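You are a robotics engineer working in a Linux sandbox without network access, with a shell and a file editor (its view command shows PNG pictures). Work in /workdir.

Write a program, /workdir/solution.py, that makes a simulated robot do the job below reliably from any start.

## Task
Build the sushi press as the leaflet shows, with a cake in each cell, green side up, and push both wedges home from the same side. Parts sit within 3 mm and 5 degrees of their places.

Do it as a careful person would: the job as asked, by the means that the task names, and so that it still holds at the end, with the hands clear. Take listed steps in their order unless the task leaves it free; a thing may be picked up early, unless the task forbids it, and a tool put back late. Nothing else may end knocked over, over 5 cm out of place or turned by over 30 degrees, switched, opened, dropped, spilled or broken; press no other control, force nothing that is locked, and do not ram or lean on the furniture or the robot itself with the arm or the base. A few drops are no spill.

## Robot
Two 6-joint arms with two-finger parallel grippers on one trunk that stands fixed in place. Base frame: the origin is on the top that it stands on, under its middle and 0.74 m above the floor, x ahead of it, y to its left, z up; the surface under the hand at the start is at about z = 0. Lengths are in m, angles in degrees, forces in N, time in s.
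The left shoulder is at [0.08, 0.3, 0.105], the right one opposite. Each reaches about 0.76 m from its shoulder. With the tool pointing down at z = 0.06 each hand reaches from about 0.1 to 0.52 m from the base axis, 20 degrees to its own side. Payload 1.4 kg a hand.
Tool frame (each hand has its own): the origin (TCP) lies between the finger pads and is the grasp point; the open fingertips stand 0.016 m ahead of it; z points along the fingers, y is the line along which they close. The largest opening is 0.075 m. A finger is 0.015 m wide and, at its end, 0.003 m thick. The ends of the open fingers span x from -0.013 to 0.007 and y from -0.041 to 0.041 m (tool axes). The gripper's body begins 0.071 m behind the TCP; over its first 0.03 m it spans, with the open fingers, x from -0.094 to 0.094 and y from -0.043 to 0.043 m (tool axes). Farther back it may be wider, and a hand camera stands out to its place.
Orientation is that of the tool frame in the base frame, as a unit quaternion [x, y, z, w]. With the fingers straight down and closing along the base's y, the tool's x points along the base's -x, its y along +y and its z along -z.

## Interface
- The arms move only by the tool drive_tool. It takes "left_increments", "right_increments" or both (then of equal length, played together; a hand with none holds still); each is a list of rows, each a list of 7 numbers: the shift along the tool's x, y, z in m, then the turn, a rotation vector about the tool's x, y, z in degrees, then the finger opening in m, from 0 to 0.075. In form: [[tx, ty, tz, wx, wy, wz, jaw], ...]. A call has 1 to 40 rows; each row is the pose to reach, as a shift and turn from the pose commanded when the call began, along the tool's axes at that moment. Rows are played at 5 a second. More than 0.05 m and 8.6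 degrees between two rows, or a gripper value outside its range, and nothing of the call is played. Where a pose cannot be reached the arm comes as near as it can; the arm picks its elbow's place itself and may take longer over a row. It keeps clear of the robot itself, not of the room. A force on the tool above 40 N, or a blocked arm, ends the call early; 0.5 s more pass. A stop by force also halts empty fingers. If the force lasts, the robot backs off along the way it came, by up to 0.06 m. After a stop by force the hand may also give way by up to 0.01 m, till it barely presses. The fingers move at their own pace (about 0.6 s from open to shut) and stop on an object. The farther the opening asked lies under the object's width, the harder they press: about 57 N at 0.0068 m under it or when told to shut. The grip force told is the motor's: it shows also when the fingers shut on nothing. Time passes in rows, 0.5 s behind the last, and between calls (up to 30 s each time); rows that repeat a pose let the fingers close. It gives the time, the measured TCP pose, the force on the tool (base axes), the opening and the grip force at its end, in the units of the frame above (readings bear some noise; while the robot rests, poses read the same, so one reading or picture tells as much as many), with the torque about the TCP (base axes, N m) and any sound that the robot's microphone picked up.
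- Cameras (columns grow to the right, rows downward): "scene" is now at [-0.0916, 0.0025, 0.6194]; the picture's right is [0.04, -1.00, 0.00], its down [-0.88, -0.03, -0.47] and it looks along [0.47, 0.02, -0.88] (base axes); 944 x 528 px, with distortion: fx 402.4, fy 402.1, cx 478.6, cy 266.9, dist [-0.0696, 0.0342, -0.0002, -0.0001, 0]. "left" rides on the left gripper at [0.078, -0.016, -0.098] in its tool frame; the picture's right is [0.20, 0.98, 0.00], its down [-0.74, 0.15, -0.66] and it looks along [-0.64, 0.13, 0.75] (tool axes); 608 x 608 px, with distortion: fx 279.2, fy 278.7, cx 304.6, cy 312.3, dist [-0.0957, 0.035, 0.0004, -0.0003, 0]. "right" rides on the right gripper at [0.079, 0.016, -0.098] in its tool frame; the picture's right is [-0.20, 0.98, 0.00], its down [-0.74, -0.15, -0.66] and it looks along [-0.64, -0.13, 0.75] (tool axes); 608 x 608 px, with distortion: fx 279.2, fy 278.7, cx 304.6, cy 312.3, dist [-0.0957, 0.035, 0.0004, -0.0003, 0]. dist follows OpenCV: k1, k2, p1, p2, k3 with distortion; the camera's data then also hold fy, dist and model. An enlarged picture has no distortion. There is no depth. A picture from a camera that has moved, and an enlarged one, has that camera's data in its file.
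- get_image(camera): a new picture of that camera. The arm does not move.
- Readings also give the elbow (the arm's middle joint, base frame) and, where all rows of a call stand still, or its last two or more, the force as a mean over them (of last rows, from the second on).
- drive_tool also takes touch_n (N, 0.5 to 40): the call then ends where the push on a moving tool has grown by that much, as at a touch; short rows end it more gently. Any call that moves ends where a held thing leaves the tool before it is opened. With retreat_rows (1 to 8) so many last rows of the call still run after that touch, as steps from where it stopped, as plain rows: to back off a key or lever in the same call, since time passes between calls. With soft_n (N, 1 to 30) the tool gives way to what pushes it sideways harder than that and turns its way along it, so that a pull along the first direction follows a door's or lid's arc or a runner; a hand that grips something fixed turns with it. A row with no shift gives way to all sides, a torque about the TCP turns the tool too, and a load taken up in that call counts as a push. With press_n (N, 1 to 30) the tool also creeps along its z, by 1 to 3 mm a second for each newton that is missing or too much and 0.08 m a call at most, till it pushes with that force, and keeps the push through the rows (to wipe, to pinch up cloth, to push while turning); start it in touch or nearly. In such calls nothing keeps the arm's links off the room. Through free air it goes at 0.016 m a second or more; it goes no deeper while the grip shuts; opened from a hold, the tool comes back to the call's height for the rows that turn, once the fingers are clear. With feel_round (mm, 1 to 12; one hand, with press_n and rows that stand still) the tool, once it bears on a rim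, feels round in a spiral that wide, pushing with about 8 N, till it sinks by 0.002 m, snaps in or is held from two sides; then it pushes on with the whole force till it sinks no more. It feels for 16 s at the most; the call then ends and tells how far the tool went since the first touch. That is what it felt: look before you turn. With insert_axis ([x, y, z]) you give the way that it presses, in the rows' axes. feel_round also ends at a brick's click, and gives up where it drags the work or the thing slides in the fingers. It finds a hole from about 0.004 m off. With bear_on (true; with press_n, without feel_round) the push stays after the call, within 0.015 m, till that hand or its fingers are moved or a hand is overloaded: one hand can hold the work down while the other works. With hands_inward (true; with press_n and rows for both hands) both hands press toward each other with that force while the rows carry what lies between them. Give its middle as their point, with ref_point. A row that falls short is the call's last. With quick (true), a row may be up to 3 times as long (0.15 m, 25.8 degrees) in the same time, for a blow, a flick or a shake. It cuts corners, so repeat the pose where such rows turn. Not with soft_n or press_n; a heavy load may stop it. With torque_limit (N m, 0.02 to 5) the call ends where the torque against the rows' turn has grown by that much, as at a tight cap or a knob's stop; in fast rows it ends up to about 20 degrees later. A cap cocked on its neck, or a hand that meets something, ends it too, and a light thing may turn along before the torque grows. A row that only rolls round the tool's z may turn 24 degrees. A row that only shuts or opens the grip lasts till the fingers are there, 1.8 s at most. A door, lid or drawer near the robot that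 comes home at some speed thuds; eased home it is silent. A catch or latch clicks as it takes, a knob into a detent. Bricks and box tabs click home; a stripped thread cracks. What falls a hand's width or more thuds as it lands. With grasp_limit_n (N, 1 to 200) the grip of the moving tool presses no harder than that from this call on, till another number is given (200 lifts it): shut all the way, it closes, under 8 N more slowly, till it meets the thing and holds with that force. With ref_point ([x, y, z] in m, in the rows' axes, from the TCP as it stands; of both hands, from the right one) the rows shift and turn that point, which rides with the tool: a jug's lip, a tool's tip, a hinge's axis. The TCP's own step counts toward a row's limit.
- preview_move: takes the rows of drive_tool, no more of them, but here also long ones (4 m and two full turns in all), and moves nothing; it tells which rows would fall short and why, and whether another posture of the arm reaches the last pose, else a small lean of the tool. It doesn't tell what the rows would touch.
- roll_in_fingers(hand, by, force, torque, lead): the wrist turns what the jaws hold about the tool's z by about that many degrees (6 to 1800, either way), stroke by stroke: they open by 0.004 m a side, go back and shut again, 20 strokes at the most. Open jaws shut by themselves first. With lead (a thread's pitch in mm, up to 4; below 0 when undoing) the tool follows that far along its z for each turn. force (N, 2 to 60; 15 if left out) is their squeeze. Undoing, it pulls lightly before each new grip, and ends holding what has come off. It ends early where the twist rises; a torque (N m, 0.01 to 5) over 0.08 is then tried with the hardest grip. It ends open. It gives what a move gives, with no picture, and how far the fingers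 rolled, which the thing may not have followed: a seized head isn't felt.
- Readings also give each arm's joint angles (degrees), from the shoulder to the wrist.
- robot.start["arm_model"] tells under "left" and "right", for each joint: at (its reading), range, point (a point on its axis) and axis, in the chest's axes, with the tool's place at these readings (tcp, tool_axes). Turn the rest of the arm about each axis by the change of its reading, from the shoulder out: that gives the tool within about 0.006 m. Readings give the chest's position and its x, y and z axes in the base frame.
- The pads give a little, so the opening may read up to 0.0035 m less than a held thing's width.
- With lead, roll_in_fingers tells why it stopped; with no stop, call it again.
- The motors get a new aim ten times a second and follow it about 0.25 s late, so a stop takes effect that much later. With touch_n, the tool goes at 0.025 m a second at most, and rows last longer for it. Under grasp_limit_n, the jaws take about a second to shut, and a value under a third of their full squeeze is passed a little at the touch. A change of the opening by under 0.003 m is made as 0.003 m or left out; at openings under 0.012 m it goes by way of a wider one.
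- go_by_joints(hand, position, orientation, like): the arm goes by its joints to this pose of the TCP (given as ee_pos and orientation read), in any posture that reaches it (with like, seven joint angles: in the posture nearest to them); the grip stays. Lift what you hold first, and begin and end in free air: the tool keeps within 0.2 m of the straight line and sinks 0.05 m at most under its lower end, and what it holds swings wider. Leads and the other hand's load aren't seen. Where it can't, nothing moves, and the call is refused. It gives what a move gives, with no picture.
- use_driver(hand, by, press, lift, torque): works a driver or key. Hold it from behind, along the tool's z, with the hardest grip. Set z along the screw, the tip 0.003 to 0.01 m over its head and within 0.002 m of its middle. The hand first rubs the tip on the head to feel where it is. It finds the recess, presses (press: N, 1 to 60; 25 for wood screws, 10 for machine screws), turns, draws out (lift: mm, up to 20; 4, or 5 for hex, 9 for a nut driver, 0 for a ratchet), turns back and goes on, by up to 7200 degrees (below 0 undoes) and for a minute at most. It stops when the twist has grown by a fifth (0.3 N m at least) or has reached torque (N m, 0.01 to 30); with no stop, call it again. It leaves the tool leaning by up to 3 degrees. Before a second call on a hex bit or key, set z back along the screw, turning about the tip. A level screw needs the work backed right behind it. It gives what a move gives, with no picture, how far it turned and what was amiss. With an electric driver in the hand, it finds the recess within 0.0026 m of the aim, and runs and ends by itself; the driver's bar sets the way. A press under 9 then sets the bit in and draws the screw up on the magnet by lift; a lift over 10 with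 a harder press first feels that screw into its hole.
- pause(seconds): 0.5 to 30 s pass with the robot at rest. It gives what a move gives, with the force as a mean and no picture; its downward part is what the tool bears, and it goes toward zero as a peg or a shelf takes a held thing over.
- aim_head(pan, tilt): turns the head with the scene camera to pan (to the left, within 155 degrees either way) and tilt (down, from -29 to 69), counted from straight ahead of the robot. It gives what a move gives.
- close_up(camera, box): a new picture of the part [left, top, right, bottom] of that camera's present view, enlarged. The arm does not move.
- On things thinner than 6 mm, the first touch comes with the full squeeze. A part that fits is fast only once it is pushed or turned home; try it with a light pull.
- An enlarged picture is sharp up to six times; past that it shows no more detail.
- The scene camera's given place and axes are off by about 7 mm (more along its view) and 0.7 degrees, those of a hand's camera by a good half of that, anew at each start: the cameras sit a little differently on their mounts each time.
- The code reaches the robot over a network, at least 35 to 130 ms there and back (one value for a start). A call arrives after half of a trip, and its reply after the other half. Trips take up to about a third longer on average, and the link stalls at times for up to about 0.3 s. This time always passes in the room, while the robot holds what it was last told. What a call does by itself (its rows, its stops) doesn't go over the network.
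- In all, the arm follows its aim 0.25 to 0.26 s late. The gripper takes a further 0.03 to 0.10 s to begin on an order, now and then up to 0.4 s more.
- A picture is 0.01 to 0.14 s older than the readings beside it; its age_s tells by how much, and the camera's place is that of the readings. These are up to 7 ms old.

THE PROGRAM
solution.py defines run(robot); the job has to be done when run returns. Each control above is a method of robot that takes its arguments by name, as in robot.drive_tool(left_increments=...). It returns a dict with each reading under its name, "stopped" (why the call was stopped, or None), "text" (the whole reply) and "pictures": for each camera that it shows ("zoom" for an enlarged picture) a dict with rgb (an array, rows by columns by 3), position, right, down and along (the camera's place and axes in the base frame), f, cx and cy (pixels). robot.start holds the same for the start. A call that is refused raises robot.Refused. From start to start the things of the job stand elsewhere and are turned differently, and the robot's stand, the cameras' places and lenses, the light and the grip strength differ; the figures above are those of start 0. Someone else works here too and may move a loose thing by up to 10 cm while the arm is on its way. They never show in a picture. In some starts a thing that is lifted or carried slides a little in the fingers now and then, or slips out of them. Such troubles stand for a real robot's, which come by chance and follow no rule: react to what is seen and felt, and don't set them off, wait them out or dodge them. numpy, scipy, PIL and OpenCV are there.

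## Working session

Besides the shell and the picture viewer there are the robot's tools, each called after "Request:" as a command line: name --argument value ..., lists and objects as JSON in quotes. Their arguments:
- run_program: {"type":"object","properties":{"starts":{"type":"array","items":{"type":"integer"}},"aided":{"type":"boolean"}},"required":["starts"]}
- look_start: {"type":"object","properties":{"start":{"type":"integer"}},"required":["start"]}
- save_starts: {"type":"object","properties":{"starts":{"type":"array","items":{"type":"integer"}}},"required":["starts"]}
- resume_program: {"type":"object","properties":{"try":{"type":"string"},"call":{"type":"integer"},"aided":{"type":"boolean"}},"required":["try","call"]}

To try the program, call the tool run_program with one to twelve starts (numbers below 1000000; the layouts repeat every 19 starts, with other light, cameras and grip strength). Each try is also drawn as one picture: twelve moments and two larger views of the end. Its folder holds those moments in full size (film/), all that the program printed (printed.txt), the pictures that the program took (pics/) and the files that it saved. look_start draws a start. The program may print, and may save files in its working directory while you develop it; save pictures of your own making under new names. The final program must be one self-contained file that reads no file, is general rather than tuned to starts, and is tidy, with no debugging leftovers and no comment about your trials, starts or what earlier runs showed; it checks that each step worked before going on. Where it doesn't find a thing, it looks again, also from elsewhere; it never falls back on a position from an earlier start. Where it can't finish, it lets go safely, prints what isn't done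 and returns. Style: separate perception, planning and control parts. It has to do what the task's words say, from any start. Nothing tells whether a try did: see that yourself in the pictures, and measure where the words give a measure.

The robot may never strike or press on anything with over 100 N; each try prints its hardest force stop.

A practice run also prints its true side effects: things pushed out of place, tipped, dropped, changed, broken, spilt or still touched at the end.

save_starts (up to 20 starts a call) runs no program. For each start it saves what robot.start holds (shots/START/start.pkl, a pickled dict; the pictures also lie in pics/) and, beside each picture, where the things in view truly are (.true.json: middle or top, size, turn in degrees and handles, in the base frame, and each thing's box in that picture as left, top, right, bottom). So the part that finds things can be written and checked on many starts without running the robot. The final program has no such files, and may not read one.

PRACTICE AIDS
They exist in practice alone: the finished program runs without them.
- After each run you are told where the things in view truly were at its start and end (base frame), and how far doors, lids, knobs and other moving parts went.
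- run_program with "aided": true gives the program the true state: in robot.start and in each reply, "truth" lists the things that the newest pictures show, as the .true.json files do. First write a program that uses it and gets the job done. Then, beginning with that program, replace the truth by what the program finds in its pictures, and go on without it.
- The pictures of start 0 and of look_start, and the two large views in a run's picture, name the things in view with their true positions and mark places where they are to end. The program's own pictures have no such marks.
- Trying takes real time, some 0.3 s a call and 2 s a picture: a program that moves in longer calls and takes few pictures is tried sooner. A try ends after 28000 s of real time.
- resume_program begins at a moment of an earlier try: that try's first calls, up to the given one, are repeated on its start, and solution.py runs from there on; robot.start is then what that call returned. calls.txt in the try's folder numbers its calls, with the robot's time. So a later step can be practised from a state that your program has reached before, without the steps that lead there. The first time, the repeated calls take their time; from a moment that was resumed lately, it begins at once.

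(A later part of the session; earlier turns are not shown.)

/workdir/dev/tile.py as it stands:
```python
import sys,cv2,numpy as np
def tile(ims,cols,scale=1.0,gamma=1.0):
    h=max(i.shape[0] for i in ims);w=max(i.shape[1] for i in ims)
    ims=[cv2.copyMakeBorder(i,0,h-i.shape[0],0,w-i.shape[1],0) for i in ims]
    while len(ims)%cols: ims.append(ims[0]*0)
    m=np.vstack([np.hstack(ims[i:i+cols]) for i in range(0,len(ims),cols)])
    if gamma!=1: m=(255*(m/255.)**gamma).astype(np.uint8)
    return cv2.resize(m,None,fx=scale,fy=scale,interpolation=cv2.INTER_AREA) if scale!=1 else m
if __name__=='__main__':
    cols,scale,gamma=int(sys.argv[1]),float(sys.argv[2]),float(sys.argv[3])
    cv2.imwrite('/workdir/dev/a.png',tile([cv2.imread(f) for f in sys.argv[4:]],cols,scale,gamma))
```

Request:
run_program --starts '[39,40,41,42,43,44,45,46,47,48]' --aided true

```text
start 39: the program ran to its end; ended at 1097 s after 602 calls; force stops 0; side effects: none; picture: runs/051_start39/film.png
truly, at the start (base frame, m): sushi press base middle [0.325, 0.01, 0.07], turned -90.0 degrees; long mould wall middle [0.22, 0.307, 0.03], turned -92.0 degrees; thick end wall middle [0.415, 0.505, 0.019], turned -35.0 degrees; thin divider middle [0.38, 0.331, 0.027], turned -2.0 degrees; long mould wall middle [0.278, 0.305, 0.03], turned -92.0 degrees; thick end wall middle [0.479, 0.363, 0.024], turned 174.0 degrees; thin divider middle [0.377, 0.271, 0.027], turned -2.0 degrees; knotweed sushi cake middle [0.215, 0.049, 0.015], turned 142.0 degrees; knotweed sushi cake middle [0.088, -0.145, 0.015], turned -53.0 degrees; knotweed sushi cake middle [0.239, -0.373, 0.023], turned -69.0 degrees; pressing lid middle [0.317, -0.224, 0.027], turned 51.0 degrees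; cross bar middle [0.206, -0.491, 0.007], turned -162.0 degrees; wedge middle [0.463, -0.3, 0.018], turned -38.0 degrees; wedge middle [0.431, -0.103, 0.01], turned 165.0 degrees; sushi mould board middle [0.32, 0.303, 0.008], turned -92.0 degrees; sushi cake board middle [0.315, -0.292, 0.004], turned -90.0 degrees
truly, at the end (base frame, m): sushi press base middle [0.325, 0.01, 0.07], turned -90.0 degrees; long mould wall middle [0.292, 0.011, 0.044], turned 90.0 degrees; thick end wall middle [0.326, 0.096, 0.047], turned 180.0 degrees; thin divider middle [0.325, -0.017, 0.047], turned 0.0 degrees; long mould wall middle [0.358, 0.011, 0.044], turned 90.0 degrees; thick end wall middle [0.325, -0.076, 0.047], turned 180.0 degrees; thin divider middle [0.326, 0.039, 0.047], turned 0.0 degrees; knotweed sushi cake middle [0.325, 0.065, 0.043], turned -91.0 degrees; knotweed sushi cake middle [0.325, 0.011, 0.043], turned -90.0 degrees; pressing lid middle [0.326, 0.01, 0.077], turned 90.0 degrees; cross bar middle [0.325, 0.01, 0.103], turned -90.0 degrees; wedge middle [0.32, -0.112, 0.12], turned -91.0 degrees; wedge middle [0.32, 0.132, 0.12], turned -92.0 degrees; blue tea bowl middle [-0.023, -0.72, 0.023], turned -90.0 degrees; blue tea bowl middle [0.073, -0.688, 0.023], turned -90.0 degrees; side-handled teapot middle [0.028, -0.803, 0.031], turned -90.0 degrees
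The near long wall does not sit in its place.
The press is built.
JUDGE OK wedges -0.8 -0.8

start 40: the program ran to its end; ended at 1020 s after 561 calls; force stops 0; side effects: none; picture: runs/051_start40/film.png
truly, at the start (base frame, m): sushi press base middle [0.325, -0.09, 0.07], turned -90.0 degrees; long mould wall middle [0.215, 0.212, 0.03], turned -90.0 degrees; thick end wall middle [0.504, 0.234, 0.019], turned -97.0 degrees; thin divider middle [0.373, 0.242, 0.027], turned 0.0 degrees; long mould wall middle [0.273, 0.212, 0.03], turned -90.0 degrees; thick end wall middle [0.197, 0.008, 0.019], turned -36.0 degrees; thin divider middle [0.373, 0.182, 0.027], turned 0.0 degrees; knotweed sushi cake middle [0.289, -0.479, 0.023], turned 139.0 degrees; knotweed sushi cake middle [0.383, -0.279, 0.023], turned 102.0 degrees; knotweed sushi cake middle [0.207, -0.242, 0.022], turned 70.0 degrees; pressing lid middle [0.296, -0.338, 0.027], turned -90.0 degrees; cross bar middle [0.182, -0.615, 0.007], turned -163.0 degrees; wedge middle [0.212, -0.128, 0.01], turned 8.0 degrees; wedge middle [0.365, -0.48, 0.018], turned 94.0 degrees; sushi cake board middle [0.319, -0.376, 0.004], turned -90.0 degrees; sushi mould board middle [0.315, 0.212, 0.008], turned -90.0 degrees
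truly, at the end (base frame, m): sushi press base middle [0.325, -0.09, 0.07], turned -90.0 degrees; long mould wall middle [0.292, -0.09, 0.044], turned -90.0 degrees; thick end wall middle [0.325, -0.004, 0.047], turned -180.0 degrees; thin divider middle [0.326, -0.117, 0.047], turned 0.0 degrees; long mould wall middle [0.358, -0.09, 0.044], turned -90.0 degrees; thick end wall middle [0.325, -0.176, 0.047], turned 180.0 degrees; thin divider middle [0.325, -0.062, 0.047], turned 0.0 degrees; pressing lid middle [0.325, -0.089, 0.077], turned -90.0 degrees; cross bar middle [0.325, -0.091, 0.103], turned -90.0 degrees; wedge middle [0.32, -0.211, 0.12], turned -90.0 degrees; wedge middle [0.32, 0.032, 0.12], turned -90.0 degrees; blue tea bowl middle [0.073, -0.788, 0.023], turned -90.0 degrees; side-handled teapot middle [0.028, -0.903, 0.031], turned -90.0 degrees; sushi cake board middle [0.319, -0.376, 0.004], turned -90.0 degrees
The press is built.
JUDGE OK wedges -0.8 -0.8

start 41: the program ran to its end; ended at 2149 s after 1053 calls; force stops 0; side effects: none; picture: runs/051_start41/film.png
truly, at the start (base frame, m): sushi press base middle [0.375, 0.01, 0.07], turned -90.0 degrees; long mould wall middle [0.265, 0.312, 0.03], turned -90.0 degrees; thick end wall middle [0.554, 0.351, 0.019], turned 136.0 degrees; thin divider middle [0.423, 0.342, 0.027], turned 0.0 degrees; long mould wall middle [0.323, 0.312, 0.03], turned -90.0 degrees; thick end wall middle [0.209, 0.101, 0.019], turned 85.0 degrees; thin divider middle [0.423, 0.282, 0.027], turned 0.0 degrees; knotweed sushi cake middle [0.161, -0.188, 0.02], turned 12.0 degrees; knotweed sushi cake middle [0.47, -0.332, 0.023], turned 85.0 degrees; knotweed sushi cake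 middle [0.396, -0.361, 0.023], turned -4.0 degrees; pressing lid middle [0.321, -0.3, 0.027], turned -97.0 degrees; cross bar middle [0.293, -0.482, 0.007], turned 179.0 degrees; wedge middle [0.249, 0.018, 0.01], turned -72.0 degrees; sushi mould board middle [0.365, 0.312, 0.008], turned -90.0 degrees; sushi cake board middle [0.33, -0.308, 0.004], turned -91.0 degrees; sushi press leaflet middle [0.624, 0.02, 0.133], turned -87.0 degrees
truly, at the end (base frame, m): sushi press base middle [0.375, 0.01, 0.07], turned -90.0 degrees; long mould wall middle [0.408, 0.01, 0.044], turned 90.0 degrees; thick end wall middle [0.375, 0.096, 0.047], turned 180.0 degrees; thin divider middle [0.375, 0.038, 0.047], turned 0.0 degrees; long mould wall middle [0.342, 0.01, 0.044], turned 90.0 degrees; thick end wall middle [0.375, -0.076, 0.047], turned 0.0 degrees; thin divider middle [0.375, -0.018, 0.047], turned 0.0 degrees; knotweed sushi cake middle [0.161, -0.188, 0.02], turned 12.0 degrees; knotweed sushi cake middle [0.178, -0.043, 0.023], turned 60.0 degrees; knotweed sushi cake middle [0.373, 0.008, 0.043], turned 90.0 degrees; pressing lid middle [0.321, -0.3, 0.027], turned -97.0 degrees; cross bar middle [0.293, -0.482, 0.007], turned 179.0 degrees; wedge middle [0.178, -0.391, 0.018], turned -101.0 degrees; wedge middle [0.249, 0.018, 0.01], turned -72.0 degrees; blue tea bowl middle [0.027, -0.72, 0.023], turned -90.0 degrees; blue tea bowl middle [0.123, -0.688, 0.023], turned -90.0 degrees
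The left cake stuck short of its place.
The left cake: a cake is not to be found.
The left cake: a cake is not to be found.
The left cake: a cake is not to be found.
The left cake: a cake is not to be found.
The left cake: a cake is not to be found.
The left cake: a cake is not to be found.
The left cake: a cake is not to be found.
The left cake: a cake is not to be found.
The left cake: a cake is not to be found.
The left cake: a cake is not to be found.
The left cake: a cake is not to be found.
The left cake: a cake is not to be found.
The left cake: a cake is not to be found.
Not in place: left cake, right cake, lid, bar, left wedge, right wedge.
JUDGE FAIL left cake unseen; right cake unseen; lid [310. -54. -50.] t0; bar [492. -82. -96.] t0; left wedge [ 114. -122. -110.] t0; right wedge [-130. -122. -110.] t0 wedges -121.8 -121.8

start 42: the program ran to its end; ended at 1019 s after 562 calls; force stops 0; side effects: none; picture: runs/051_start42/film.png
truly, at the start (base frame, m): sushi press base middle [0.382, 0.0, 0.07], turned -92.0 degrees; long mould wall middle [0.274, 0.3, 0.03], turned -93.0 degrees; thick end wall middle [0.473, 0.186, 0.027], turned -157.0 degrees; thin divider middle [0.433, 0.321, 0.027], turned -3.0 degrees; long mould wall middle [0.332, 0.297, 0.03], turned -93.0 degrees; thick end wall middle [0.443, 0.49, 0.019], turned -34.0 degrees; thin divider middle [0.43, 0.261, 0.027], turned -3.0 degrees; knotweed sushi cake middle [0.25, -0.004, 0.015], turned -73.0 degrees; knotweed sushi cake middle [0.231, -0.471, 0.015], turned -109.0 degrees; knotweed sushi cake middle [0.495, -0.177, 0.023], turned 125.0 degrees; pressing lid middle [0.343, -0.254, 0.027], turned -90.0 degrees; cross bar middle [0.365, -0.4,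 0.015], turned 0.0 degrees; wedge middle [0.165, -0.153, 0.01], turned 61.0 degrees; wedge middle [0.498, -0.262, 0.018], turned 64.0 degrees; sushi mould board middle [0.374, 0.295, 0.008], turned -93.0 degrees; sushi cake board middle [0.365, -0.292, 0.004], turned -90.0 degrees
truly, at the end (base frame, m): sushi press base middle [0.382, 0.0, 0.07], turned -92.0 degrees; long mould wall middle [0.414, -0.002, 0.044], turned 88.0 degrees; thick end wall middle [0.378, -0.086, 0.047], turned -2.0 degrees; thin divider middle [0.38, -0.028, 0.047], turned -2.0 degrees; long mould wall middle [0.349, 0.001, 0.044], turned 88.0 degrees; thick end wall middle [0.385, 0.086, 0.047], turned -2.0 degrees; thin divider middle [0.382, 0.028, 0.047], turned -2.0 degrees; pressing lid middle [0.381, -0.001, 0.077], turned -92.0 degrees; cross bar middle [0.382, 0.0, 0.103], turned 88.0 degrees; wedge middle [0.372, -0.121, 0.12], turned -93.0 degrees; wedge middle [0.383, 0.122, 0.12], turned -92.0 degrees; blue tea bowl middle [0.027, -0.72, 0.023], turned -90.0 degrees; blue tea bowl middle [0.123, -0.688, 0.023], turned -90.0 degrees; side-handled teapot middle [0.078, -0.803, 0.031], turned -90.0 degrees; ringed tea tray middle [0.25, -0.795, 0.006], turned -90.0 degrees; copper tea caddy middle [0.123, -0.918, 0.034], turned -90.0 degrees
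The left cake stuck short of its place.
The press is built.
JUDGE OK wedges 1.0 -1.5

start 43: the program ran to its end; ended at 940 s after 532 calls; force stops 0; side effects: none; picture: runs/051_start43/film.png
truly, at the start (base frame, m): sushi press base middle [0.376, -0.03, 0.07], turned -88.0 degrees; long mould wall middle [0.266, 0.27, 0.03], turned -79.0 degrees; thick end wall middle [0.434, 0.419, 0.027], turned 175.0 degrees; thin divider middle [0.415, 0.329, 0.027], turned 11.0 degrees; long mould wall middle [0.323, 0.281, 0.03], turned -79.0 degrees; thick end wall middle [0.471, 0.309, 0.027], turned 5.0 degrees; thin divider middle [0.426, 0.271, 0.027], turned 11.0 degrees; knotweed sushi cake middle [0.235, -0.287, 0.023], turned -28.0 degrees; knotweed sushi cake middle [0.257, -0.161, 0.015], turned -61.0 degrees; knotweed sushi cake middle [0.275, -0.377, 0.023], turned 95.0 degrees; pressing lid middle [0.358, -0.276, 0.027], turned 82.0 degrees; cross bar middle [0.172, -0.461, 0.013], turned -4.0 degrees; wedge middle [0.484, -0.458, 0.018], turned -122.0 degrees; wedge middle [0.464, -0.301, 0.018], turned 82.0 degrees; sushi mould board middle [0.364, 0.289, 0.008], turned -79.0 degrees; sushi cake board middle [0.365, -0.342, 0.004], turned -90.0 degrees
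truly, at the end (base frame, m): sushi press base middle [0.376, -0.029, 0.07], turned -88.0 degrees; long mould wall middle [0.343, -0.031, 0.044], turned 92.0 degrees; thick end wall middle [0.374, 0.056, 0.047], turned -178.0 degrees; thin divider middle [0.377, -0.058, 0.047], turned 2.0 degrees; long mould wall middle [0.409, -0.029, 0.044], turned -88.0 degrees; thick end wall middle [0.38, -0.116, 0.047], turned 2.0 degrees; thin divider middle [0.376, -0.002, 0.047], turned 2.0 degrees; knotweed sushi cake middle [0.375, -0.03, 0.043], turned 92.0 degrees; pressing lid middle [0.377, -0.03, 0.077], turned 92.0 degrees; cross bar middle [0.376, -0.029, 0.103], turned 92.0 degrees; wedge middle [0.367, 0.092, 0.12], turned -88.0 degrees; wedge middle [0.375, -0.151, 0.12], turned -88.0 degrees; blue tea bowl middle [0.027, -0.77, 0.023], turned -90.0 degrees; blue tea bowl middle [0.123, -0.738, 0.023], turned -90.0 degrees; side-handled teapot middle [0.078, -0.853, 0.031], turned -90.0 degrees; ringed tea tray middle [0.25, -0.845, 0.006], turned -90.0 degrees
The press is built.
JUDGE OK wedges -0.5 -1.0

start 44: the program ran to its end; ended at 1195 s after 699 calls; force stops 0; side effects: none; picture: runs/051_start44/film.png
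truly, at the start (base frame, m): sushi press base middle [0.375, -0.04, 0.07], turned -90.0 degrees; long mould wall middle [0.285, 0.267, 0.03], turned -84.0 degrees; thick end wall middle [0.169, 0.342, 0.019], turned -130.0 degrees; thin divider middle [0.439, 0.313, 0.027], turned 6.0 degrees; long mould wall middle [0.343, 0.273, 0.03], turned -84.0 degrees; thick end wall middle [0.254, 0.054, 0.019], turned -90.0 degrees; thin divider middle [0.445, 0.253, 0.027], turned 6.0 degrees; knotweed sushi cake middle [0.141, -0.132, 0.015], turned -119.0 degrees; knotweed sushi cake middle [0.485, -0.258, 0.023], turned 176.0 degrees; knotweed sushi cake middle [0.263, -0.537, 0.015], turned -102.0 degrees; pressing lid middle [0.353, -0.298, 0.027], turned -91.0 degrees; cross bar middle [0.373, -0.445, 0.015], turned -1.0 degrees; wedge middle [0.265, -0.134, 0.01], turned 46.0 degrees; wedge middle [0.466, -0.123, 0.01], turned -177.0 degrees; sushi mould board middle [0.385, 0.277, 0.008], turned -84.0 degrees; sushi cake board middle [0.375, -0.337, 0.004], turned -91.0 degrees
truly, at the end (base frame, m): sushi press base middle [0.375, -0.04, 0.07], turned -90.0 degrees; long mould wall middle [0.341, -0.039, 0.044], turned 90.0 degrees; thick end wall middle [0.375, -0.126, 0.047], turned 180.0 degrees; thin divider middle [0.374, -0.068, 0.047], turned 0.0 degrees; long mould wall middle [0.407, -0.04, 0.044], turned -90.0 degrees; thick end wall middle [0.375, 0.046, 0.047], turned 0.0 degrees; thin divider middle [0.374, -0.012, 0.047], turned 0.0 degrees; pressing lid middle [0.374, -0.04, 0.077], turned -90.0 degrees; cross bar middle [0.375, -0.04, 0.103], turned 90.0 degrees; wedge middle [0.371, -0.162, 0.12], turned -90.0 degrees; wedge middle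 [0.37, 0.082, 0.12], turned -90.0 degrees; blue tea bowl middle [0.027, -0.77, 0.023], turned -90.0 degrees; blue tea bowl middle [0.123, -0.738, 0.023], turned -90.0 degrees; side-handled teapot middle [0.078, -0.853, 0.031], turned -90.0 degrees
The right end wall stuck short of its place.
The right end wall stuck short of its place.
The right end wall stuck short of its place.
The right end wall stuck short of its place.
The middle cake: the cake has slipped from the fingers.
The press is built.
JUDGE OK wedges -0.8 0.2

start 45: the program ran to its end; ended at 1140 s after 640 calls; force stops 0; side effects: none; picture: runs/051_start45/film.png
truly, at the start (base frame, m): sushi press base middle [0.375, -0.04, 0.07], turned -90.0 degrees; long mould wall middle [0.265, 0.262, 0.03], turned -90.0 degrees; thick end wall middle [0.617, 0.364, 0.019], turned -67.0 degrees; thin divider middle [0.423, 0.292, 0.027], turned 0.0 degrees; long mould wall middle [0.323, 0.262, 0.03], turned -90.0 degrees; thick end wall middle [0.384, 0.159, 0.027], turned -120.0 degrees; thin divider middle [0.423, 0.232, 0.027], turned 0.0 degrees; knotweed sushi cake middle [0.261, 0.0, 0.015], turned 151.0 degrees; knotweed sushi cake middle [0.231, -0.414, 0.023], turned -91.0 degrees; knotweed sushi cake middle [0.248, -0.218, 0.023], turned 135.0 degrees; pressing lid middle [0.36, -0.282, 0.027], turned 89.0 degrees; cross bar middle [0.397, -0.509, 0.012], turned 162.0 degrees; wedge middle [0.437, -0.249, 0.018], turned 61.0 degrees; wedge middle [0.511, -0.233, 0.018], turned -15.0 degrees; sushi mould board middle [0.365, 0.262, 0.008], turned -90.0 degrees; sushi cake board middle [0.365, -0.342, 0.004], turned -90.0 degrees
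truly, at the end (base frame, m): sushi press base middle [0.375, -0.04, 0.07], turned -90.0 degrees; long mould wall middle [0.342, -0.039, 0.044], turned 90.0 degrees; thick end wall middle [0.375, 0.046, 0.047], turned 0.0 degrees; thin divider middle [0.375, -0.067, 0.047], turned 0.0 degrees; long mould wall middle [0.408, -0.039, 0.044], turned -90.0 degrees; thick end wall middle [0.375, -0.126, 0.047], turned 0.0 degrees; thin divider middle [0.375, -0.011, 0.047], turned 0.0 degrees; pressing lid middle [0.376, -0.039, 0.077], turned 90.0 degrees; cross bar middle [0.375, -0.04, 0.103], turned -90.0 degrees; wedge middle [0.37, -0.162, 0.12], turned -90.0 degrees; wedge middle [0.37, 0.081, 0.12], turned -90.0 degrees; blue tea bowl middle [0.027, -0.77, 0.023], turned -90.0 degrees; blue tea bowl middle [0.123, -0.738, 0.023], turned -90.0 degrees; side-handled teapot middle [0.078, -0.853, 0.031], turned -90.0 degrees; teapot lid middle [0.023, -0.955, 0.014], turned -90.0 degrees; ringed tea tray middle [0.25, -0.845, 0.006], turned -90.0 degrees
The lid: the lid has slipped from the fingers.
The press is built.
JUDGE OK wedges -0.8 -0.8

start 46: the program ran to its end; ended at 1796 s after 894 calls; force stops 0; side effects: none; picture: runs/051_start46/film.png
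truly, at the start (base frame, m): sushi press base middle [0.376, -0.029, 0.07], turned -90.0 degrees; long mould wall middle [0.288, 0.273, 0.03], turned -86.0 degrees; thick end wall middle [0.489, 0.453, 0.005], turned -161.0 degrees; thin divider middle [0.444, 0.313, 0.027], turned 4.0 degrees; long mould wall middle [0.346, 0.277, 0.03], turned -86.0 degrees; thick end wall middle [0.18, 0.079, 0.019], turned 2.0 degrees; thin divider middle [0.448, 0.253, 0.027], turned 4.0 degrees; knotweed sushi cake middle [0.206, -0.125, 0.015], turned 129.0 degrees; knotweed sushi cake middle [0.219, -0.292, 0.023], turned 180.0 degrees; knotweed sushi cake middle [0.436, -0.223, 0.023], turned 15.0 degrees; pressing lid middle [0.343, -0.304, 0.027], turned -90.0 degrees; cross bar middle [0.418, -0.518, 0.007], turned 6.0 degrees; wedge middle [0.233, -0.186, 0.01], turned 85.0 degrees; wedge middle [0.483, -0.435, 0.018], turned -126.0 degrees; sushi mould board middle [0.388, 0.28, 0.008], turned -86.0 degrees; sushi cake board middle [0.365, -0.342, 0.004], turned -90.0 degrees
truly, at the end (base frame, m): sushi press base middle [0.376, -0.029, 0.07], turned -90.0 degrees; long mould wall middle [0.409, -0.029, 0.044], turned -90.0 degrees; thick end wall middle [0.376, 0.057, 0.047], turned -180.0 degrees; thin divider middle [0.376, -0.002, 0.047], turned 0.0 degrees; long mould wall middle [0.343, -0.029, 0.044], turned 90.0 degrees; thick end wall middle [0.377, -0.115, 0.047], turned 0.0 degrees; thin divider middle [0.155, -0.033, 0.003], turned 120.0 degrees; knotweed sushi cake middle [0.206, -0.125, 0.015], turned 129.0 degrees; knotweed sushi cake middle [0.219, -0.292, 0.023], turned 180.0 degrees; knotweed sushi cake middle [0.436, -0.223, 0.023], turned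 15.0 degrees; pressing lid middle [0.343, -0.304, 0.027], turned -90.0 degrees; cross bar middle [0.418, -0.518, 0.007], turned 6.0 degrees; wedge middle [0.233, -0.186, 0.01], turned 85.0 degrees; wedge middle [0.483, -0.435, 0.018], turned -126.0 degrees; blue tea bowl middle [0.027, -0.77, 0.023], turned -90.0 degrees; blue tea bowl middle [0.123, -0.738, 0.023], turned -90.0 degrees
The left end wall: the end wall has slipped from the fingers.
The right end wall: the end wall has slipped from the fingers.
The right divider: the divider has slipped from the fingers.
The right divider: the divider has slipped from the fingers.
The right divider: the divider has slipped from the fingers.
Not in place: right divider, middle cake, left cake, right cake, lid, bar, left wedge, right wedge.
JUDGE FAIL right divider [-55.   0.   0.] t0; middle cake unseen; left cake unseen; right cake unseen; lid [275. -33. -50.] t0; bar [489.  42. -96.] t0; left wedge [ 279. -139. -110.] t0; right wedge [  35. -139. -110.] t0 wedges -138.7 -138.7

start 47: the program ran to its end; ended at 1184 s after 696 calls; force stops 0; side effects: none; picture: runs/051_start47/film.png
truly, at the start (base frame, m): sushi press base middle [0.378, -0.033, 0.07], turned -97.0 degrees; long mould wall middle [0.266, 0.284, 0.03], turned -93.0 degrees; thick end wall middle [0.406, 0.435, 0.005], turned 175.0 degrees; thin divider middle [0.426, 0.305, 0.027], turned -3.0 degrees; long mould wall middle [0.324, 0.281, 0.03], turned -93.0 degrees; thick end wall middle [0.225, 0.064, 0.019], turned 21.0 degrees; thin divider middle [0.422, 0.245, 0.027], turned -3.0 degrees; knotweed sushi cake middle [0.255, -0.135, 0.015], turned 169.0 degrees; knotweed sushi cake middle [0.27, -0.338,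 0.023], turned 78.0 degrees; knotweed sushi cake middle [0.138, -0.141, 0.015], turned 126.0 degrees; pressing lid middle [0.351, -0.295, 0.027], turned -91.0 degrees; cross bar middle [0.304, -0.545, 0.007], turned -173.0 degrees; wedge middle [0.494, -0.29, 0.018], turned 95.0 degrees; wedge middle [0.464, -0.365, 0.018], turned 135.0 degrees; sushi mould board middle [0.366, 0.278, 0.008], turned -93.0 degrees; sushi cake board middle [0.372, -0.333, 0.004], turned -91.0 degrees
truly, at the end (base frame, m): sushi press base middle [0.378, -0.033, 0.07], turned -97.0 degrees; long mould wall middle [0.411, -0.037, 0.044], turned -97.0 degrees; thick end wall middle [0.389, 0.053, 0.047], turned 173.0 degrees; thin divider middle [0.374, -0.061, 0.047], turned -7.0 degrees; long mould wall middle [0.345, -0.029, 0.044], turned 83.0 degrees; thick end wall middle [0.367, -0.118, 0.047], turned -7.0 degrees; thin divider middle [0.381, -0.005, 0.047], turned -7.0 degrees; knotweed sushi cake middle [0.371, -0.089, 0.043], turned -97.0 degrees; knotweed sushi cake middle [0.377, -0.033, 0.043], turned 83.0 degrees; pressing lid middle [0.378, -0.032, 0.077], turned -98.0 degrees; cross bar middle [0.378, -0.032, 0.103], turned -97.0 degrees; wedge middle [0.388, 0.089, 0.12], turned -97.0 degrees; wedge middle [0.358, -0.153, 0.12], turned -97.0 degrees; blue tea bowl middle [0.027, -0.77, 0.023], turned -90.0 degrees; blue tea bowl middle [0.123, -0.738, 0.023], turned -90.0 degrees; side-handled teapot middle [0.078, -0.853, 0.031], turned -90.0 degrees
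The left end wall stuck short of its place.
The middle cake: the fingers did not close on the cake as they should.
The press is built.
JUDGE OK wedges -0.7 -1.0

start 48: the program ran to its end; ended at 2737 s after 1298 calls; force stops 0; side effects: none; picture: runs/051_start48/film.png
truly, at the start (base frame, m): sushi press base middle [0.375, -0.14, 0.07], turned -90.0 degrees; long mould wall middle [0.265, 0.162, 0.03], turned -90.0 degrees; thick end wall middle [0.346, 0.386, 0.019], turned -3.0 degrees; thin divider middle [0.423, 0.192, 0.027], turned 0.0 degrees; long mould wall middle [0.323, 0.162, 0.03], turned -90.0 degrees; thick end wall middle [0.238, 0.159, 0.027], turned 95.0 degrees; thin divider middle [0.423, 0.132, 0.027], turned 0.0 degrees; knotweed sushi cake middle [0.221, -0.068, 0.015], turned 37.0 degrees; knotweed sushi cake middle [0.207, -0.251, 0.015], turned 107.0 degrees; knotweed sushi cake middle [0.074, -0.467, 0.015], turned 22.0 degrees; pressing lid middle [0.343, -0.404, 0.027], turned -90.0 degrees; cross bar middle [0.48, -0.62, 0.007], turned -145.0 degrees; wedge middle [0.43, -0.395, 0.018], turned -105.0 degrees; wedge middle [0.53, -0.299, 0.007], turned -83.0 degrees; sushi mould board middle [0.365, 0.162, 0.008], turned -90.0 degrees; sushi cake board middle [0.365, -0.442, 0.004], turned -90.0 degrees
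truly, at the end (base frame, m): sushi press base middle [0.375, -0.14, 0.07], turned -90.0 degrees; long mould wall middle [0.342, -0.14, 0.044], turned -90.0 degrees; thick end wall middle [0.375, -0.054, 0.047], turned 0.0 degrees; thin divider middle [0.375, -0.112, 0.047], turned 0.0 degrees; long mould wall middle [0.408, -0.14, 0.044], turned -90.0 degrees; thick end wall middle [0.375, -0.226, 0.047], turned 0.0 degrees; thin divider middle [0.375, -0.167, 0.047], turned 0.0 degrees; pressing lid middle [0.376, -0.14, 0.077], turned -90.0 degrees; cross bar middle [0.375, -0.141, 0.103], turned -90.0 degrees; wedge middle [0.43, -0.395, 0.018], turned -105.0 degrees; wedge middle [0.2, -0.046, 0.007], turned -46.0 degrees; blue tea bowl middle [0.027, -0.87, 0.023], turned -90.0 degrees; blue tea bowl middle [0.123, -0.838, 0.023], turned -90.0 degrees; sushi cake board middle [0.365, -0.442, 0.004], turned -90.0 degrees
The left cake: the fingers did not close on the cake as they should.
The right cake: the fingers did not close on the cake as they should.
The left wedge: a wedge is not to be found.
The left wedge: a wedge is not to be found.
The left wedge: a wedge is not to be found.
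The left wedge: a wedge is not to be found.
The left wedge: a wedge is not to be found.
The left wedge: a wedge is not to be found.
The left wedge: a wedge is not to be found.
The left wedge: a wedge is not to be found.
The left wedge: a wedge is not to be found.
The left wedge: a wedge is not to be found.
The left wedge: the wedge has slipped from the fingers.
Not in place: left wedge, right wedge.
JUDGE FAIL left wedge [  28. -171. -113.] t90; right wedge [ 133.   59. -102.] t0 wedges -170.7 59.2
```

```bash
cd /workdir && grep "!!\|PICK\|PUT\|survey\|sweep\|find again" runs/051_start41/dev.txt | awk '{n=substr($3,2)+0} n>=300' | cut -c1-170 | head -60
```

```text
 733  559 #307 !! The left cake stuck short of its place.
 746  562 #309 PUT right w50 tilt 37 cam-high jaw 60 g0.0 c0.7 drop None at [175.1  50.4  29.9]
 774  584 #317 PICK left cake right w50 tilt 45 cam-high jaw 68 g3.6 c1.0 drop None at [173.3  52.4  41.3] 
 789  592 #321 PICK left cake right w50 tilt 45 cam-high jaw 62 g2.8 c0.4 drop None at [172.7  51.9  43.5] 
 826  626 #346 PUT right w50 tilt 31 cam-high jaw 66 g0.0 c0.0 drop None at [162.9 -41.7  40.8]
 861  645 #355 PICK left cake left w30 tilt 45 cam-low jaw 56 g3.3 c0.0 drop None at [167.  -25.1  26.2] 
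 883  682 #369     find again False [153.9 -37.1  23.9] err [-24.1   5.9   0.9] yaw -117/60 tilt 89/90
 920  700 #379   survey: missing {'cake': 1, 'wedge': 1} cam [-0.2  0.8  4.2 -0.5  0.2 -0.1]
 935  716 #382     sweep missing {'cake': 1, 'wedge': 1}
 944  723 #385     sweep missing {'cake': 1}
 950  736 #390     sweep missing {'cake': 1}
 957  744 #395     sweep missing {'cake': 1}
 960  750 #398     sweep missing {'cake': 1}
 963  754 #401     sweep missing {'cake': 1}
 976  778 #410     sweep missing {'cake': 1}
 984  783 #413     sweep missing {'cake': 1}
 989  792 #416     sweep missing {'cake': 1}
 996  805 #420     sweep missing {'cake': 1}
1005  816 #424     sweep missing {'cake': 1}
1008  823 #427 !! The left cake: a cake is not to be found.
1039  823 #432   survey: missing {'cake': 1, 'wedge': 1} cam [-0.2  0.8  4.2 -0.5  0.2 -0.1]
1049  840 #435     sweep missing {'cake': 1, 'wedge': 1}
1059  847 #438     sweep missing {'cake': 1}
1065  860 #443     sweep missing {'cake': 1}
1069  868 #448     sweep missing {'cake': 1}
1073  874 #451     sweep missing {'cake': 1}
1076  878 #454     sweep missing {'cake': 1}
1088  902 #463     sweep missing {'cake': 1}
1095  906 #466     sweep missing {'cake': 1}
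1101  915 #469     sweep missing {'cake': 1}
1108  928 #474     sweep missing {'cake': 1}
1116  940 #478     sweep missing {'cake': 1}
1119  946 #480 !! The left cake: a cake is not to be found.
1152  946 #485   survey: missing {'cake': 1, 'wedge': 1} cam [-0.2  0.8  4.2 -0.5  0.2 -0.1]
1162  964 #488     sweep missing {'cake': 1, 'wedge': 1}
1171  971 #491     sweep missing {'cake': 1}
1176  984 #496     sweep missing {'cake': 1}
1183  991 #501     sweep missing {'cake': 1}
1187  997 #504     sweep missing {'cake': 1}
1190 1002 #507     sweep missing {'cake': 1}
1203 1025 #516     sweep missing {'cake': 1}
1208 1030 #519     sweep missing {'cake': 1}
1215 1040 #522     sweep missing {'cake': 1}
1219 1045 #525     sweep missing {'cake': 1}
1226 1056 #529     sweep missing {'cake': 1}
1229 1063 #532 !! The left cake: a cake is not to be found.
1244 1063 #537   survey: missing {'cake': 1} cam [-0.2  0.8  4.2 -0.5  0.2 -0.1]
1251 1075 #540     sweep missing {'cake': 1}
1255 1081 #543     sweep missing {'cake': 1}
1260 1093 #548     sweep missing {'cake': 1}
1264 1100 #553     sweep missing {'cake': 1}
1268 1106 #556     sweep missing {'cake': 1}
1271 1110 #559     sweep missing {'cake': 1}
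1281 1134 #568     sweep missing {'cake': 1}
1287 1138 #571     sweep missing {'cake': 1}
1291 1148 #574     sweep missing {'cake': 1}
1295 1153 #577     sweep missing {'cake': 1}
1300 1164 #581     sweep missing {'cake': 1}
1303 1171 #584 !! The left cake: a cake is not to be found.
1313 1171 #589   survey: missing {'cake': 1} cam [-0.2  0.8  4.2 -0.5  0.2 -0.1]
```

```bash
cd /workdir && grep "!!\|PICK\|PUT\|survey\|sweep\|find again" runs/051_start46/dev.txt | cut -c1-170 | head -90
```

```text
 213   17 #10   survey: missing {'wedge': 1} cam [ -0.2  -5.1 -18.3   0.1  -0.2   0.1]
 292  120 #37     sweep missing {'wedge': 1}
 345  188 #65     sweep missing {'wedge': 1}
 360  203 #71     sweep missing {'wedge': 1}
 365  212 #75     sweep missing {'wedge': 1}
 370  219 #78     sweep missing {'wedge': 1}
 381  240 #86     sweep missing {'wedge': 1}
 389  248 #90     sweep missing {'wedge': 1}
 402  266 #96     sweep missing {'wedge': 1}
 414  286 #104     sweep missing {'wedge': 1}
 430  314 #116     sweep missing {'wedge': 1}
 434  314 #116 PICK far long wall left w10 tilt 15 cam-low jaw 28 g1.9 c0.0 drop None at [291.7 328.6  48.2] 
 452  347 #131 PUT left w10 tilt 15 cam-low jaw 20 g0.0 c0.1 drop 0.0 at [415.5  24.1  62.1]
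 471  364 #144 PICK near long wall left w10 tilt 15 cam-low jaw 28 g0.6 c0.0 drop None at [353.  277.2  48. ] 
 486  385 #158 PUT left w10 tilt 15 cam-low jaw 20 g0.0 c0.1 drop 0.0 at [349.4 -29.9  61.8]
 499  398 #164 PUT left w10 tilt 14 cam-low jaw 20 g0.0 c0.1 drop 0.0 at [349.5 -30.5  67.3]
 533  409 #174 PICK left end wall left w38 tilt 30 cam-low jaw 50 g2.4 c1.3 drop None at [473.  444.5  19.7] 
 565  434 #188 PUT left w38 tilt 60 cam-high jaw 54 g0.0 c0.0 drop None at [96.8 78.6 74.3]
 570  444 #190 !! The left end wall: the end wall has slipped from the fingers.
 573  446 #193     find again True [492.9 454.5   5.4] err [6.9 1.5 0.4] yaw -161/-161 tilt 90/90
 598  456 #200   survey: missing {'wedge': 1} cam [ -0.2  -5.1 -18.3   0.1  -0.2   0.1]
 602  468 #203     sweep missing {'wedge': 1}
 607  474 #207     sweep missing {'wedge': 1}
 611  481 #211     sweep missing {'wedge': 1}
 621  493 #217     sweep missing {'wedge': 1}
 631  509 #223     sweep missing {'wedge': 1}
 641  530 #232     sweep missing {'wedge': 1}
 645  535 #235     sweep missing {'wedge': 1}
 649  541 #238     sweep missing {'wedge': 1}
 658  555 #243     sweep missing {'wedge': 1}
 661  561 #247     sweep missing {'wedge': 1}
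 681  561 #247 PICK left end wall left w38 tilt 30 cam-low jaw 50 g2.4 c1.0 drop None at [470.5 446.7  19.9] 
 720  596 #265 PUT left w38 tilt 60 cam-high jaw 54 g0.0 c0.0 drop None at [96.8 78.5 73.8]
 738  622 #274 PICK left end wall left w10 tilt 45 cam-high jaw 28 g1.1 c0.0 drop None at [67.9 77.2 76.3] 
 756  652 #290 PUT left w10 tilt 45 cam-low jaw 14 g0.0 c4.0 drop 0.008 at [357.4  56.4  78.3]
 795  688 #313 PICK right end wall right w10 tilt 15 cam-low jaw 28 g1.7 c0.0 drop None at [233.   80.7  34.3] 
 821  728 #331 PUT right w10 tilt 15 cam-low jaw 20 g0.0 c2.3 drop 0.004 at [ 429.6 -115.2   66.7]
 824  732 #333 !! The right end wall: the end wall has slipped from the fingers.
 827  735 #336     find again True [186.4  79.9  19. ] err [ 7.4 -0.1  0. ] yaw 1/1 tilt 0/0
 865  750 #345   survey: missing {'wedge': 1} cam [ -0.2  -5.1 -18.3   0.1  -0.2   0.1]
 870  761 #348     sweep missing {'wedge': 1}
 873  768 #352     sweep missing {'wedge': 1}
 877  774 #356     sweep missing {'wedge': 1}
 885  787 #362     sweep missing {'wedge': 1}
 897  803 #368     sweep missing {'wedge': 1}
 909  827 #378     sweep missing {'wedge': 1}
 921  832 #381     sweep missing {'wedge': 1}
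 929  840 #384     sweep missing {'wedge': 1}
 938  854 #389     sweep missing {}
 949  854 #389 PICK right end wall right w10 tilt 15 cam-low jaw 28 g1.7 c0.0 drop None at [232.8  81.   34.3] 
 965  879 #403 PUT right w10 tilt 15 cam-low jaw 20 g0.0 c2.6 drop 0.004 at [ 429.2 -115.3   66.4]
 992  901 #421 PICK left divider left w6 tilt 15 cam-low jaw 24 g0.6 c0.0 drop None at [443.9 312.8  41.5] 
1014  934 #438 PUT left w6 tilt 15 cam-low jaw 16 g0.0 c0.1 drop 0.0 at [375.8  -1.6  62.5]
1039  956 #455 PICK right divider left w6 tilt 15 cam-low jaw 24 g0.6 c0.0 drop None at [439.5 252.3  41.7] 
1055  973 #469 PUT left w6 tilt 15 cam-low jaw 16 g0.0 c0.9 drop 0.0 at [367.5 -57.6  62.1]
1060  979 #472 !! The right divider: the divider has slipped from the fingers.
1063  982 #475     find again True [474.2 209.4  10.9] err [10.2  1.4 -7.1] yaw 7/7 tilt 90/71
1078  994 #484   survey: missing {} cam [ -0.2  -5.1 -18.3   0.1  -0.2   0.1]
1084  994 #484 PICK right divider left w55 tilt 0  jaw 63 g4.2 c1.9 drop None at [472.8 220.9  26.9] 
1097 1012 #490     find again False [469.9 207.8  15.7] err [ 5.9 -0.2 -2.3] yaw 5/7 tilt 87/71
1144 1030 #501   survey: missing {'wedge': 1} cam [ -0.2  -5.1 -18.3   0.1  -0.2   0.1]
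1154 1052 #506     sweep missing {'wedge': 1}
1163 1068 #513     sweep missing {'wedge': 1}
1166 1075 #517     sweep missing {'wedge': 1}
1170 1081 #521     sweep missing {'wedge': 1}
1179 1093 #527     sweep missing {'wedge': 1}
1185 1103 #531     sweep missing {'wedge': 1}
1193 1112 #535     sweep missing {'wedge': 1}
1197 1118 #539     sweep missing {'wedge': 1}
1212 1144 #550     sweep missing {'wedge': 1}
1220 1152 #553     sweep missing {}
1226 1152 #553 PICK right divider left w38 tilt 30 cam-low jaw 56 g5.0 c1.3 drop None at [421.8 201.3  27.6] 
1240 1164 #558 PICK right divider left w38 tilt 19  jaw 46 g2.9 c1.9 drop None at [454.3 211.2  33.1] 
1248 1183 #570 !! The right divider: the divider has slipped from the fingers.
1255 1186 #573     find again True [471.9 210.1  11.7] err [ 7.9 -0.9 -5.3] yaw 6/6 tilt 90/72
1280 1202 #585   survey: missing {'wedge': 1} cam [ -0.2  -5.1 -18.3   0.1  -0.2   0.1]
1289 1222 #590     sweep missing {'wedge': 1}
1296 1239 #597     sweep missing {'wedge': 1}
1299 1245 #601     sweep missing {'wedge': 1}
1302 1251 #605     sweep missing {'wedge': 1}
1307 1263 #611     sweep missing {'wedge': 1}
1313 1273 #615     sweep missing {'wedge': 1}
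1318 1282 #619     sweep missing {'wedge': 1}
1321 1288 #623     sweep missing {'wedge': 1}
1331 1314 #634     sweep missing {'wedge': 1}
1337 1322 #637     sweep missing {}
1339 1322 #637 PICK right divider left w38 tilt 15 cam-low jaw 56 g3.7 c1.2 drop None at [486.1 211.6  27.6] 
1354 1343 #651 PUT left w38 tilt 0  jaw 54 g0.0 c0.0 drop None at [195.   -2.2  26.8]
1356 1348 #653 !! The right divider: the divider has slipped from the fingers.
1359 1351 #656     find again True [477.1 218.9  11.2] err [ 9.1 -1.1 -6.8] yaw -10/-10 tilt 90/83
```

```bash
cd /workdir && awk '{n=substr($3,2)+0} n>=280 && n<=380' runs/051_start41/dev.txt | grep -v "drive\|feel_to" | cut -c1-175; ls runs/051_start41/ov | awk -F_ '$1>=285 && $1<=385' | tr '\n' ' '
```

```text
 678  510 #281     press right True 0.66/815 cam moved [0.7 0.5 0.5 0.2 0.  0. ] mount [-2.6  1.6 -7.4] sd [0.7 0.7 0.7]
 688  510 #281     seated True 0.16/142 [ 2.3 -1.6 -0.4] TRUE [ 2.  -2.   0.2] 1.0 deg err [-6.2 -2.5 -0.5] yaw 90/90 tilt 1/0
 691  510 #281 PICK left cake right w50 tilt 14 cam-low jaw 68 g1.6 c0.0 drop None at [ 469.2 -336.4   33.8] 
 697  527 #286     loose cake True 0.23/217 moved [ 0.6 -4.5  4.7 -1.2 -0.1 -1. ] cam [ 0.1 -0.2  0.3  0.   0.2 -0. ] err [-4.5 -5.   0. ] yaw -94/85 tilt 1/0
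 701  535 #291     shut {'grasp_limit_n': 1.0} w 44.4 N 2.4
 706  536 #293     held True 0.33/160 moved [ 0.1 -0.1 -0.4 -0.  -0.1 -0.4] w 44.4 err [-4.3 -6.   0.9] yaw -94/85 tilt 1/0
 709  536 #294     check False 0.69/2278 [0. 0. 0. 0. 0. 0.]
 709  536 #294 PUT right w50 tilt 15 cam-low jaw 60 g0.0 c1.7 drop 0.031 at [368.2  63.9  88.8]
 719  550 #298     held True 0.47/173 moved [ 0.2  0.2 -0.4 -0.  -0.7 -0.4] w 44.4 err [-7.9 -0.9 -1.1] yaw 91/-90 tilt 12/13
 722  552 #300     held True 0.53/170 moved [ 0.3  0.   0.1 -0.1 -1.1  0. ] w 44.4 err [-7.3 -0.3  0.1] yaw 90/-91 tilt 1/1
 723  552 #300     press right True 0.61/608 cam moved [-0.4 -1.  -0.5  0.2 -0.   0.1] mount [-2.6  1.6 -7.5] sd [0.7 0.7 0.7]
 728  557 #304     held True 0.49/153 moved [ 0.4 -0.   0.  -0.1  3.8  0.2] w 44.4 err [-7.2 -2.2 -1.5] yaw 90/-91 tilt 4/8
 733  559 #307     held True 0.28/172 moved [ 1.5  0.2  6.   0.5 35.6 -0.2] w 44.4 err [-5.7 -4.7 -6. ] yaw 90/-91 tilt 36/20
 733  559 #307 !! The left cake stuck short of its place.
 738  562 #309     check False 0.67/1886 [0. 0. 0. 0. 0. 0.]
 746  562 #309 PUT right w50 tilt 37 cam-high jaw 60 g0.0 c0.7 drop None at [175.1  50.4  29.9]
 760  576 #312     held True 0.39/175 moved [-0.2 -0.1  0.  -0.2 -0.1  0.2] w 44.4 err [-11.5  -0.1  -2.4] yaw -14/149 tilt 89/73
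 774  584 #317 PICK left cake right w50 tilt 45 cam-high jaw 68 g3.6 c1.0 drop None at [173.3  52.4  41.3] 
 782  592 #321     loose cake True 0.33/90 moved [ -0.2  -0.6  12.5   0.6  -0.5 180. ] cam [-0.7 -0.6  0.6 -0.1  0.   0.1] err [-7.4 -3.3 -0.6] yaw -29/-120 tilt 90/90
 789  592 #321 PICK left cake right w50 tilt 45 cam-high jaw 62 g2.8 c0.4 drop None at [172.7  51.9  43.5] 
 794  602 #325     loose cake True 0.46/96 moved [-0.1 -0.   0.4 -0.  -0.1  0. ] cam [-0.3 -0.5  1.1 -0.3 -0.   0. ] err [-7.  -3.5 -0.7] yaw -33/-120 tilt 91/90
 797  610 #330     shut {'grasp_limit_n': 1.0} w 49.6 N 2.0
 798  613 #333     shut {'grasp_limit_n': 1.5} w 48.2 N 2.7
 800  617 #336     shut {'grasp_limit_n': 1.5} w 47.4 N 2.1
 801  620 #339     shut {'grasp_limit_n': 1.5} w 46.8 N 2.0
 803  624 #343     shut {'grasp_limit_n': 1.5} w 44.4 N 2.5
 808  626 #345     held True 0.27/133 moved [ 3.8 -0.5 -3.6 -0.  14.9 -0.3] w 44.4 err [-10.4  -1.2   4.4] yaw -31/53 tilt 105/90
 812  626 #346     check False 0.73/759 [0. 0. 0. 0. 0. 0.]
 826  626 #346 PUT right w50 tilt 31 cam-high jaw 66 g0.0 c0.0 drop None at [162.9 -41.7  40.8]
 834  636 #349     held True 0.44/107 moved [ 0.1  0.  -0.3 -0.1 -0.1  0.1] w 44.4 err [-11.5  -1.9   3. ] yaw 93/149 tilt 90/75
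 861  645 #355 PICK left cake left w30 tilt 45 cam-low jaw 56 g3.3 c0.0 drop None at [167.  -25.1  26.2] 
 881  682 #368     loose cake False 0.22/115 moved [ 1.4  1.  -5.1  2.9 -1.9 87.3] cam [-0.4 -0.1 -0.9  0.   0.1  0.1] err [-24.1   5.9   0.9] yaw -117/60 tilt 89/90
 883  682 #369     find again False [153.9 -37.1  23.9] err [-24.1   5.9   0.9] yaw -117/60 tilt 89/90
 900  700 #379     check False 0.71/6170 [0. 0. 0. 0. 0. 0.]
 920  700 #379   survey: missing {'cake': 1, 'wedge': 1} cam [-0.2  0.8  4.2 -0.5  0.2 -0.1]
 920  700 #379       base        q0.63 [368.4   7.8  70.2] tilt 0 err [-6.6 -2.2  0.2] yaw -90/-90 tilt 0/0
 920  700 #379       mould board q0.74 [357.7 309.7   4. ] tilt 0 
 920  700 #379       cake board  q0.72 [ 324.8 -310.6    4. ] tilt 0 
 920  700 #379       leaflet     q0.00 [594.7  17.6 134.8] tilt 1 
 920  700 #379       cake        q0.80 [368.4   7.8  42.8] tilt 0 err [-4.6 -0.2 -0.2] yaw 90/90 tilt 0/0
 920  700 #379       bar         q0.77 [ 289.5 -486.     7.1] tilt 0 err [-3.5 -4.   0.1] yaw 179/179 tilt 0/0
 920  700 #379       long wall   q0.73 [401.4   7.9  44. ] tilt 0 err [-6.6 -2.1  0. ] yaw -90/90 tilt 0/0
 920  700 #379       long wall   q0.72 [335.4   7.7  44. ] tilt 0 err [-6.6 -2.3  0. ] yaw -90/90 tilt 0/0
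 920  700 #379       cake        q0.71 [ 155.6 -190.4   22.3] tilt 10 err [-5.4 -2.4  2.3] yaw -168/12 tilt 10/10
 920  700 #379       lid         q0.69 [ 316.3 -302.8   26.7] tilt 1 err [-4.7 -2.8 -0.3] yaw 83/-97 tilt 1/0
 920  700 #379       end wall    q0.80 [368.7 -78.2  47. ] tilt 0 err [-6.3 -2.2  0. ] yaw 0/0 tilt 0/0
 920  700 #379       end wall    q0.78 [368.1  93.8  47. ] tilt 0 err [-6.9 -2.2  0. ] yaw -180/180 tilt 0/0
 920  700 #379       divider     q0.70 [368.3  35.8  47. ] tilt 0 err [-6.7 -2.2  0. ] yaw 0/0 tilt 0/0
 920  700 #379       divider     q0.69 [368.5 -20.2  47. ] tilt 0 err [-6.5 -2.2  0. ] yaw 0/0 tilt 0/0
 920  700 #379       wedge       q0.72 [242.6  15.2   9.9] tilt 0 err [-6.4 -2.8 -0.1] yaw -72/-72 tilt 0/0
286_084_loose.jpg 293_085_held.jpg 298_086_held.jpg 300_087_held.jpg 300_088_press.jpg 304_089_held.jpg 307_090_held.jpg 312_091_held.jpg 321_092_loose.jpg 325_093_loose.jpg 345_094_held.jpg 349_095_held.jpg 368_096_loose.jpg 369_097_again.jpg 379_098_survey.jpg 379_099_survey.jpg 379_100_survey.jpg 379_101_survey.jpg 379_102_survey.jpg 382_103_sweep.jpg 385_104_sweep.jpg 
```

```bash
cd /workdir && d=runs/051_start41/ov; python3 dev/tile.py 4 0.6 1 $d/300_087_held.jpg $d/304_089_held.jpg $d/307_090_held.jpg $d/312_091_held.jpg $d/321_092_loose.jpg $d/325_093_loose.jpg $d/345_094_held.jpg $d/349_095_held.jpg $d/368_096_loose.jpg $d/369_097_again.jpg $d/379_098_survey.jpg $d/379_099_survey.jpg
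```

```text
(no output)
```

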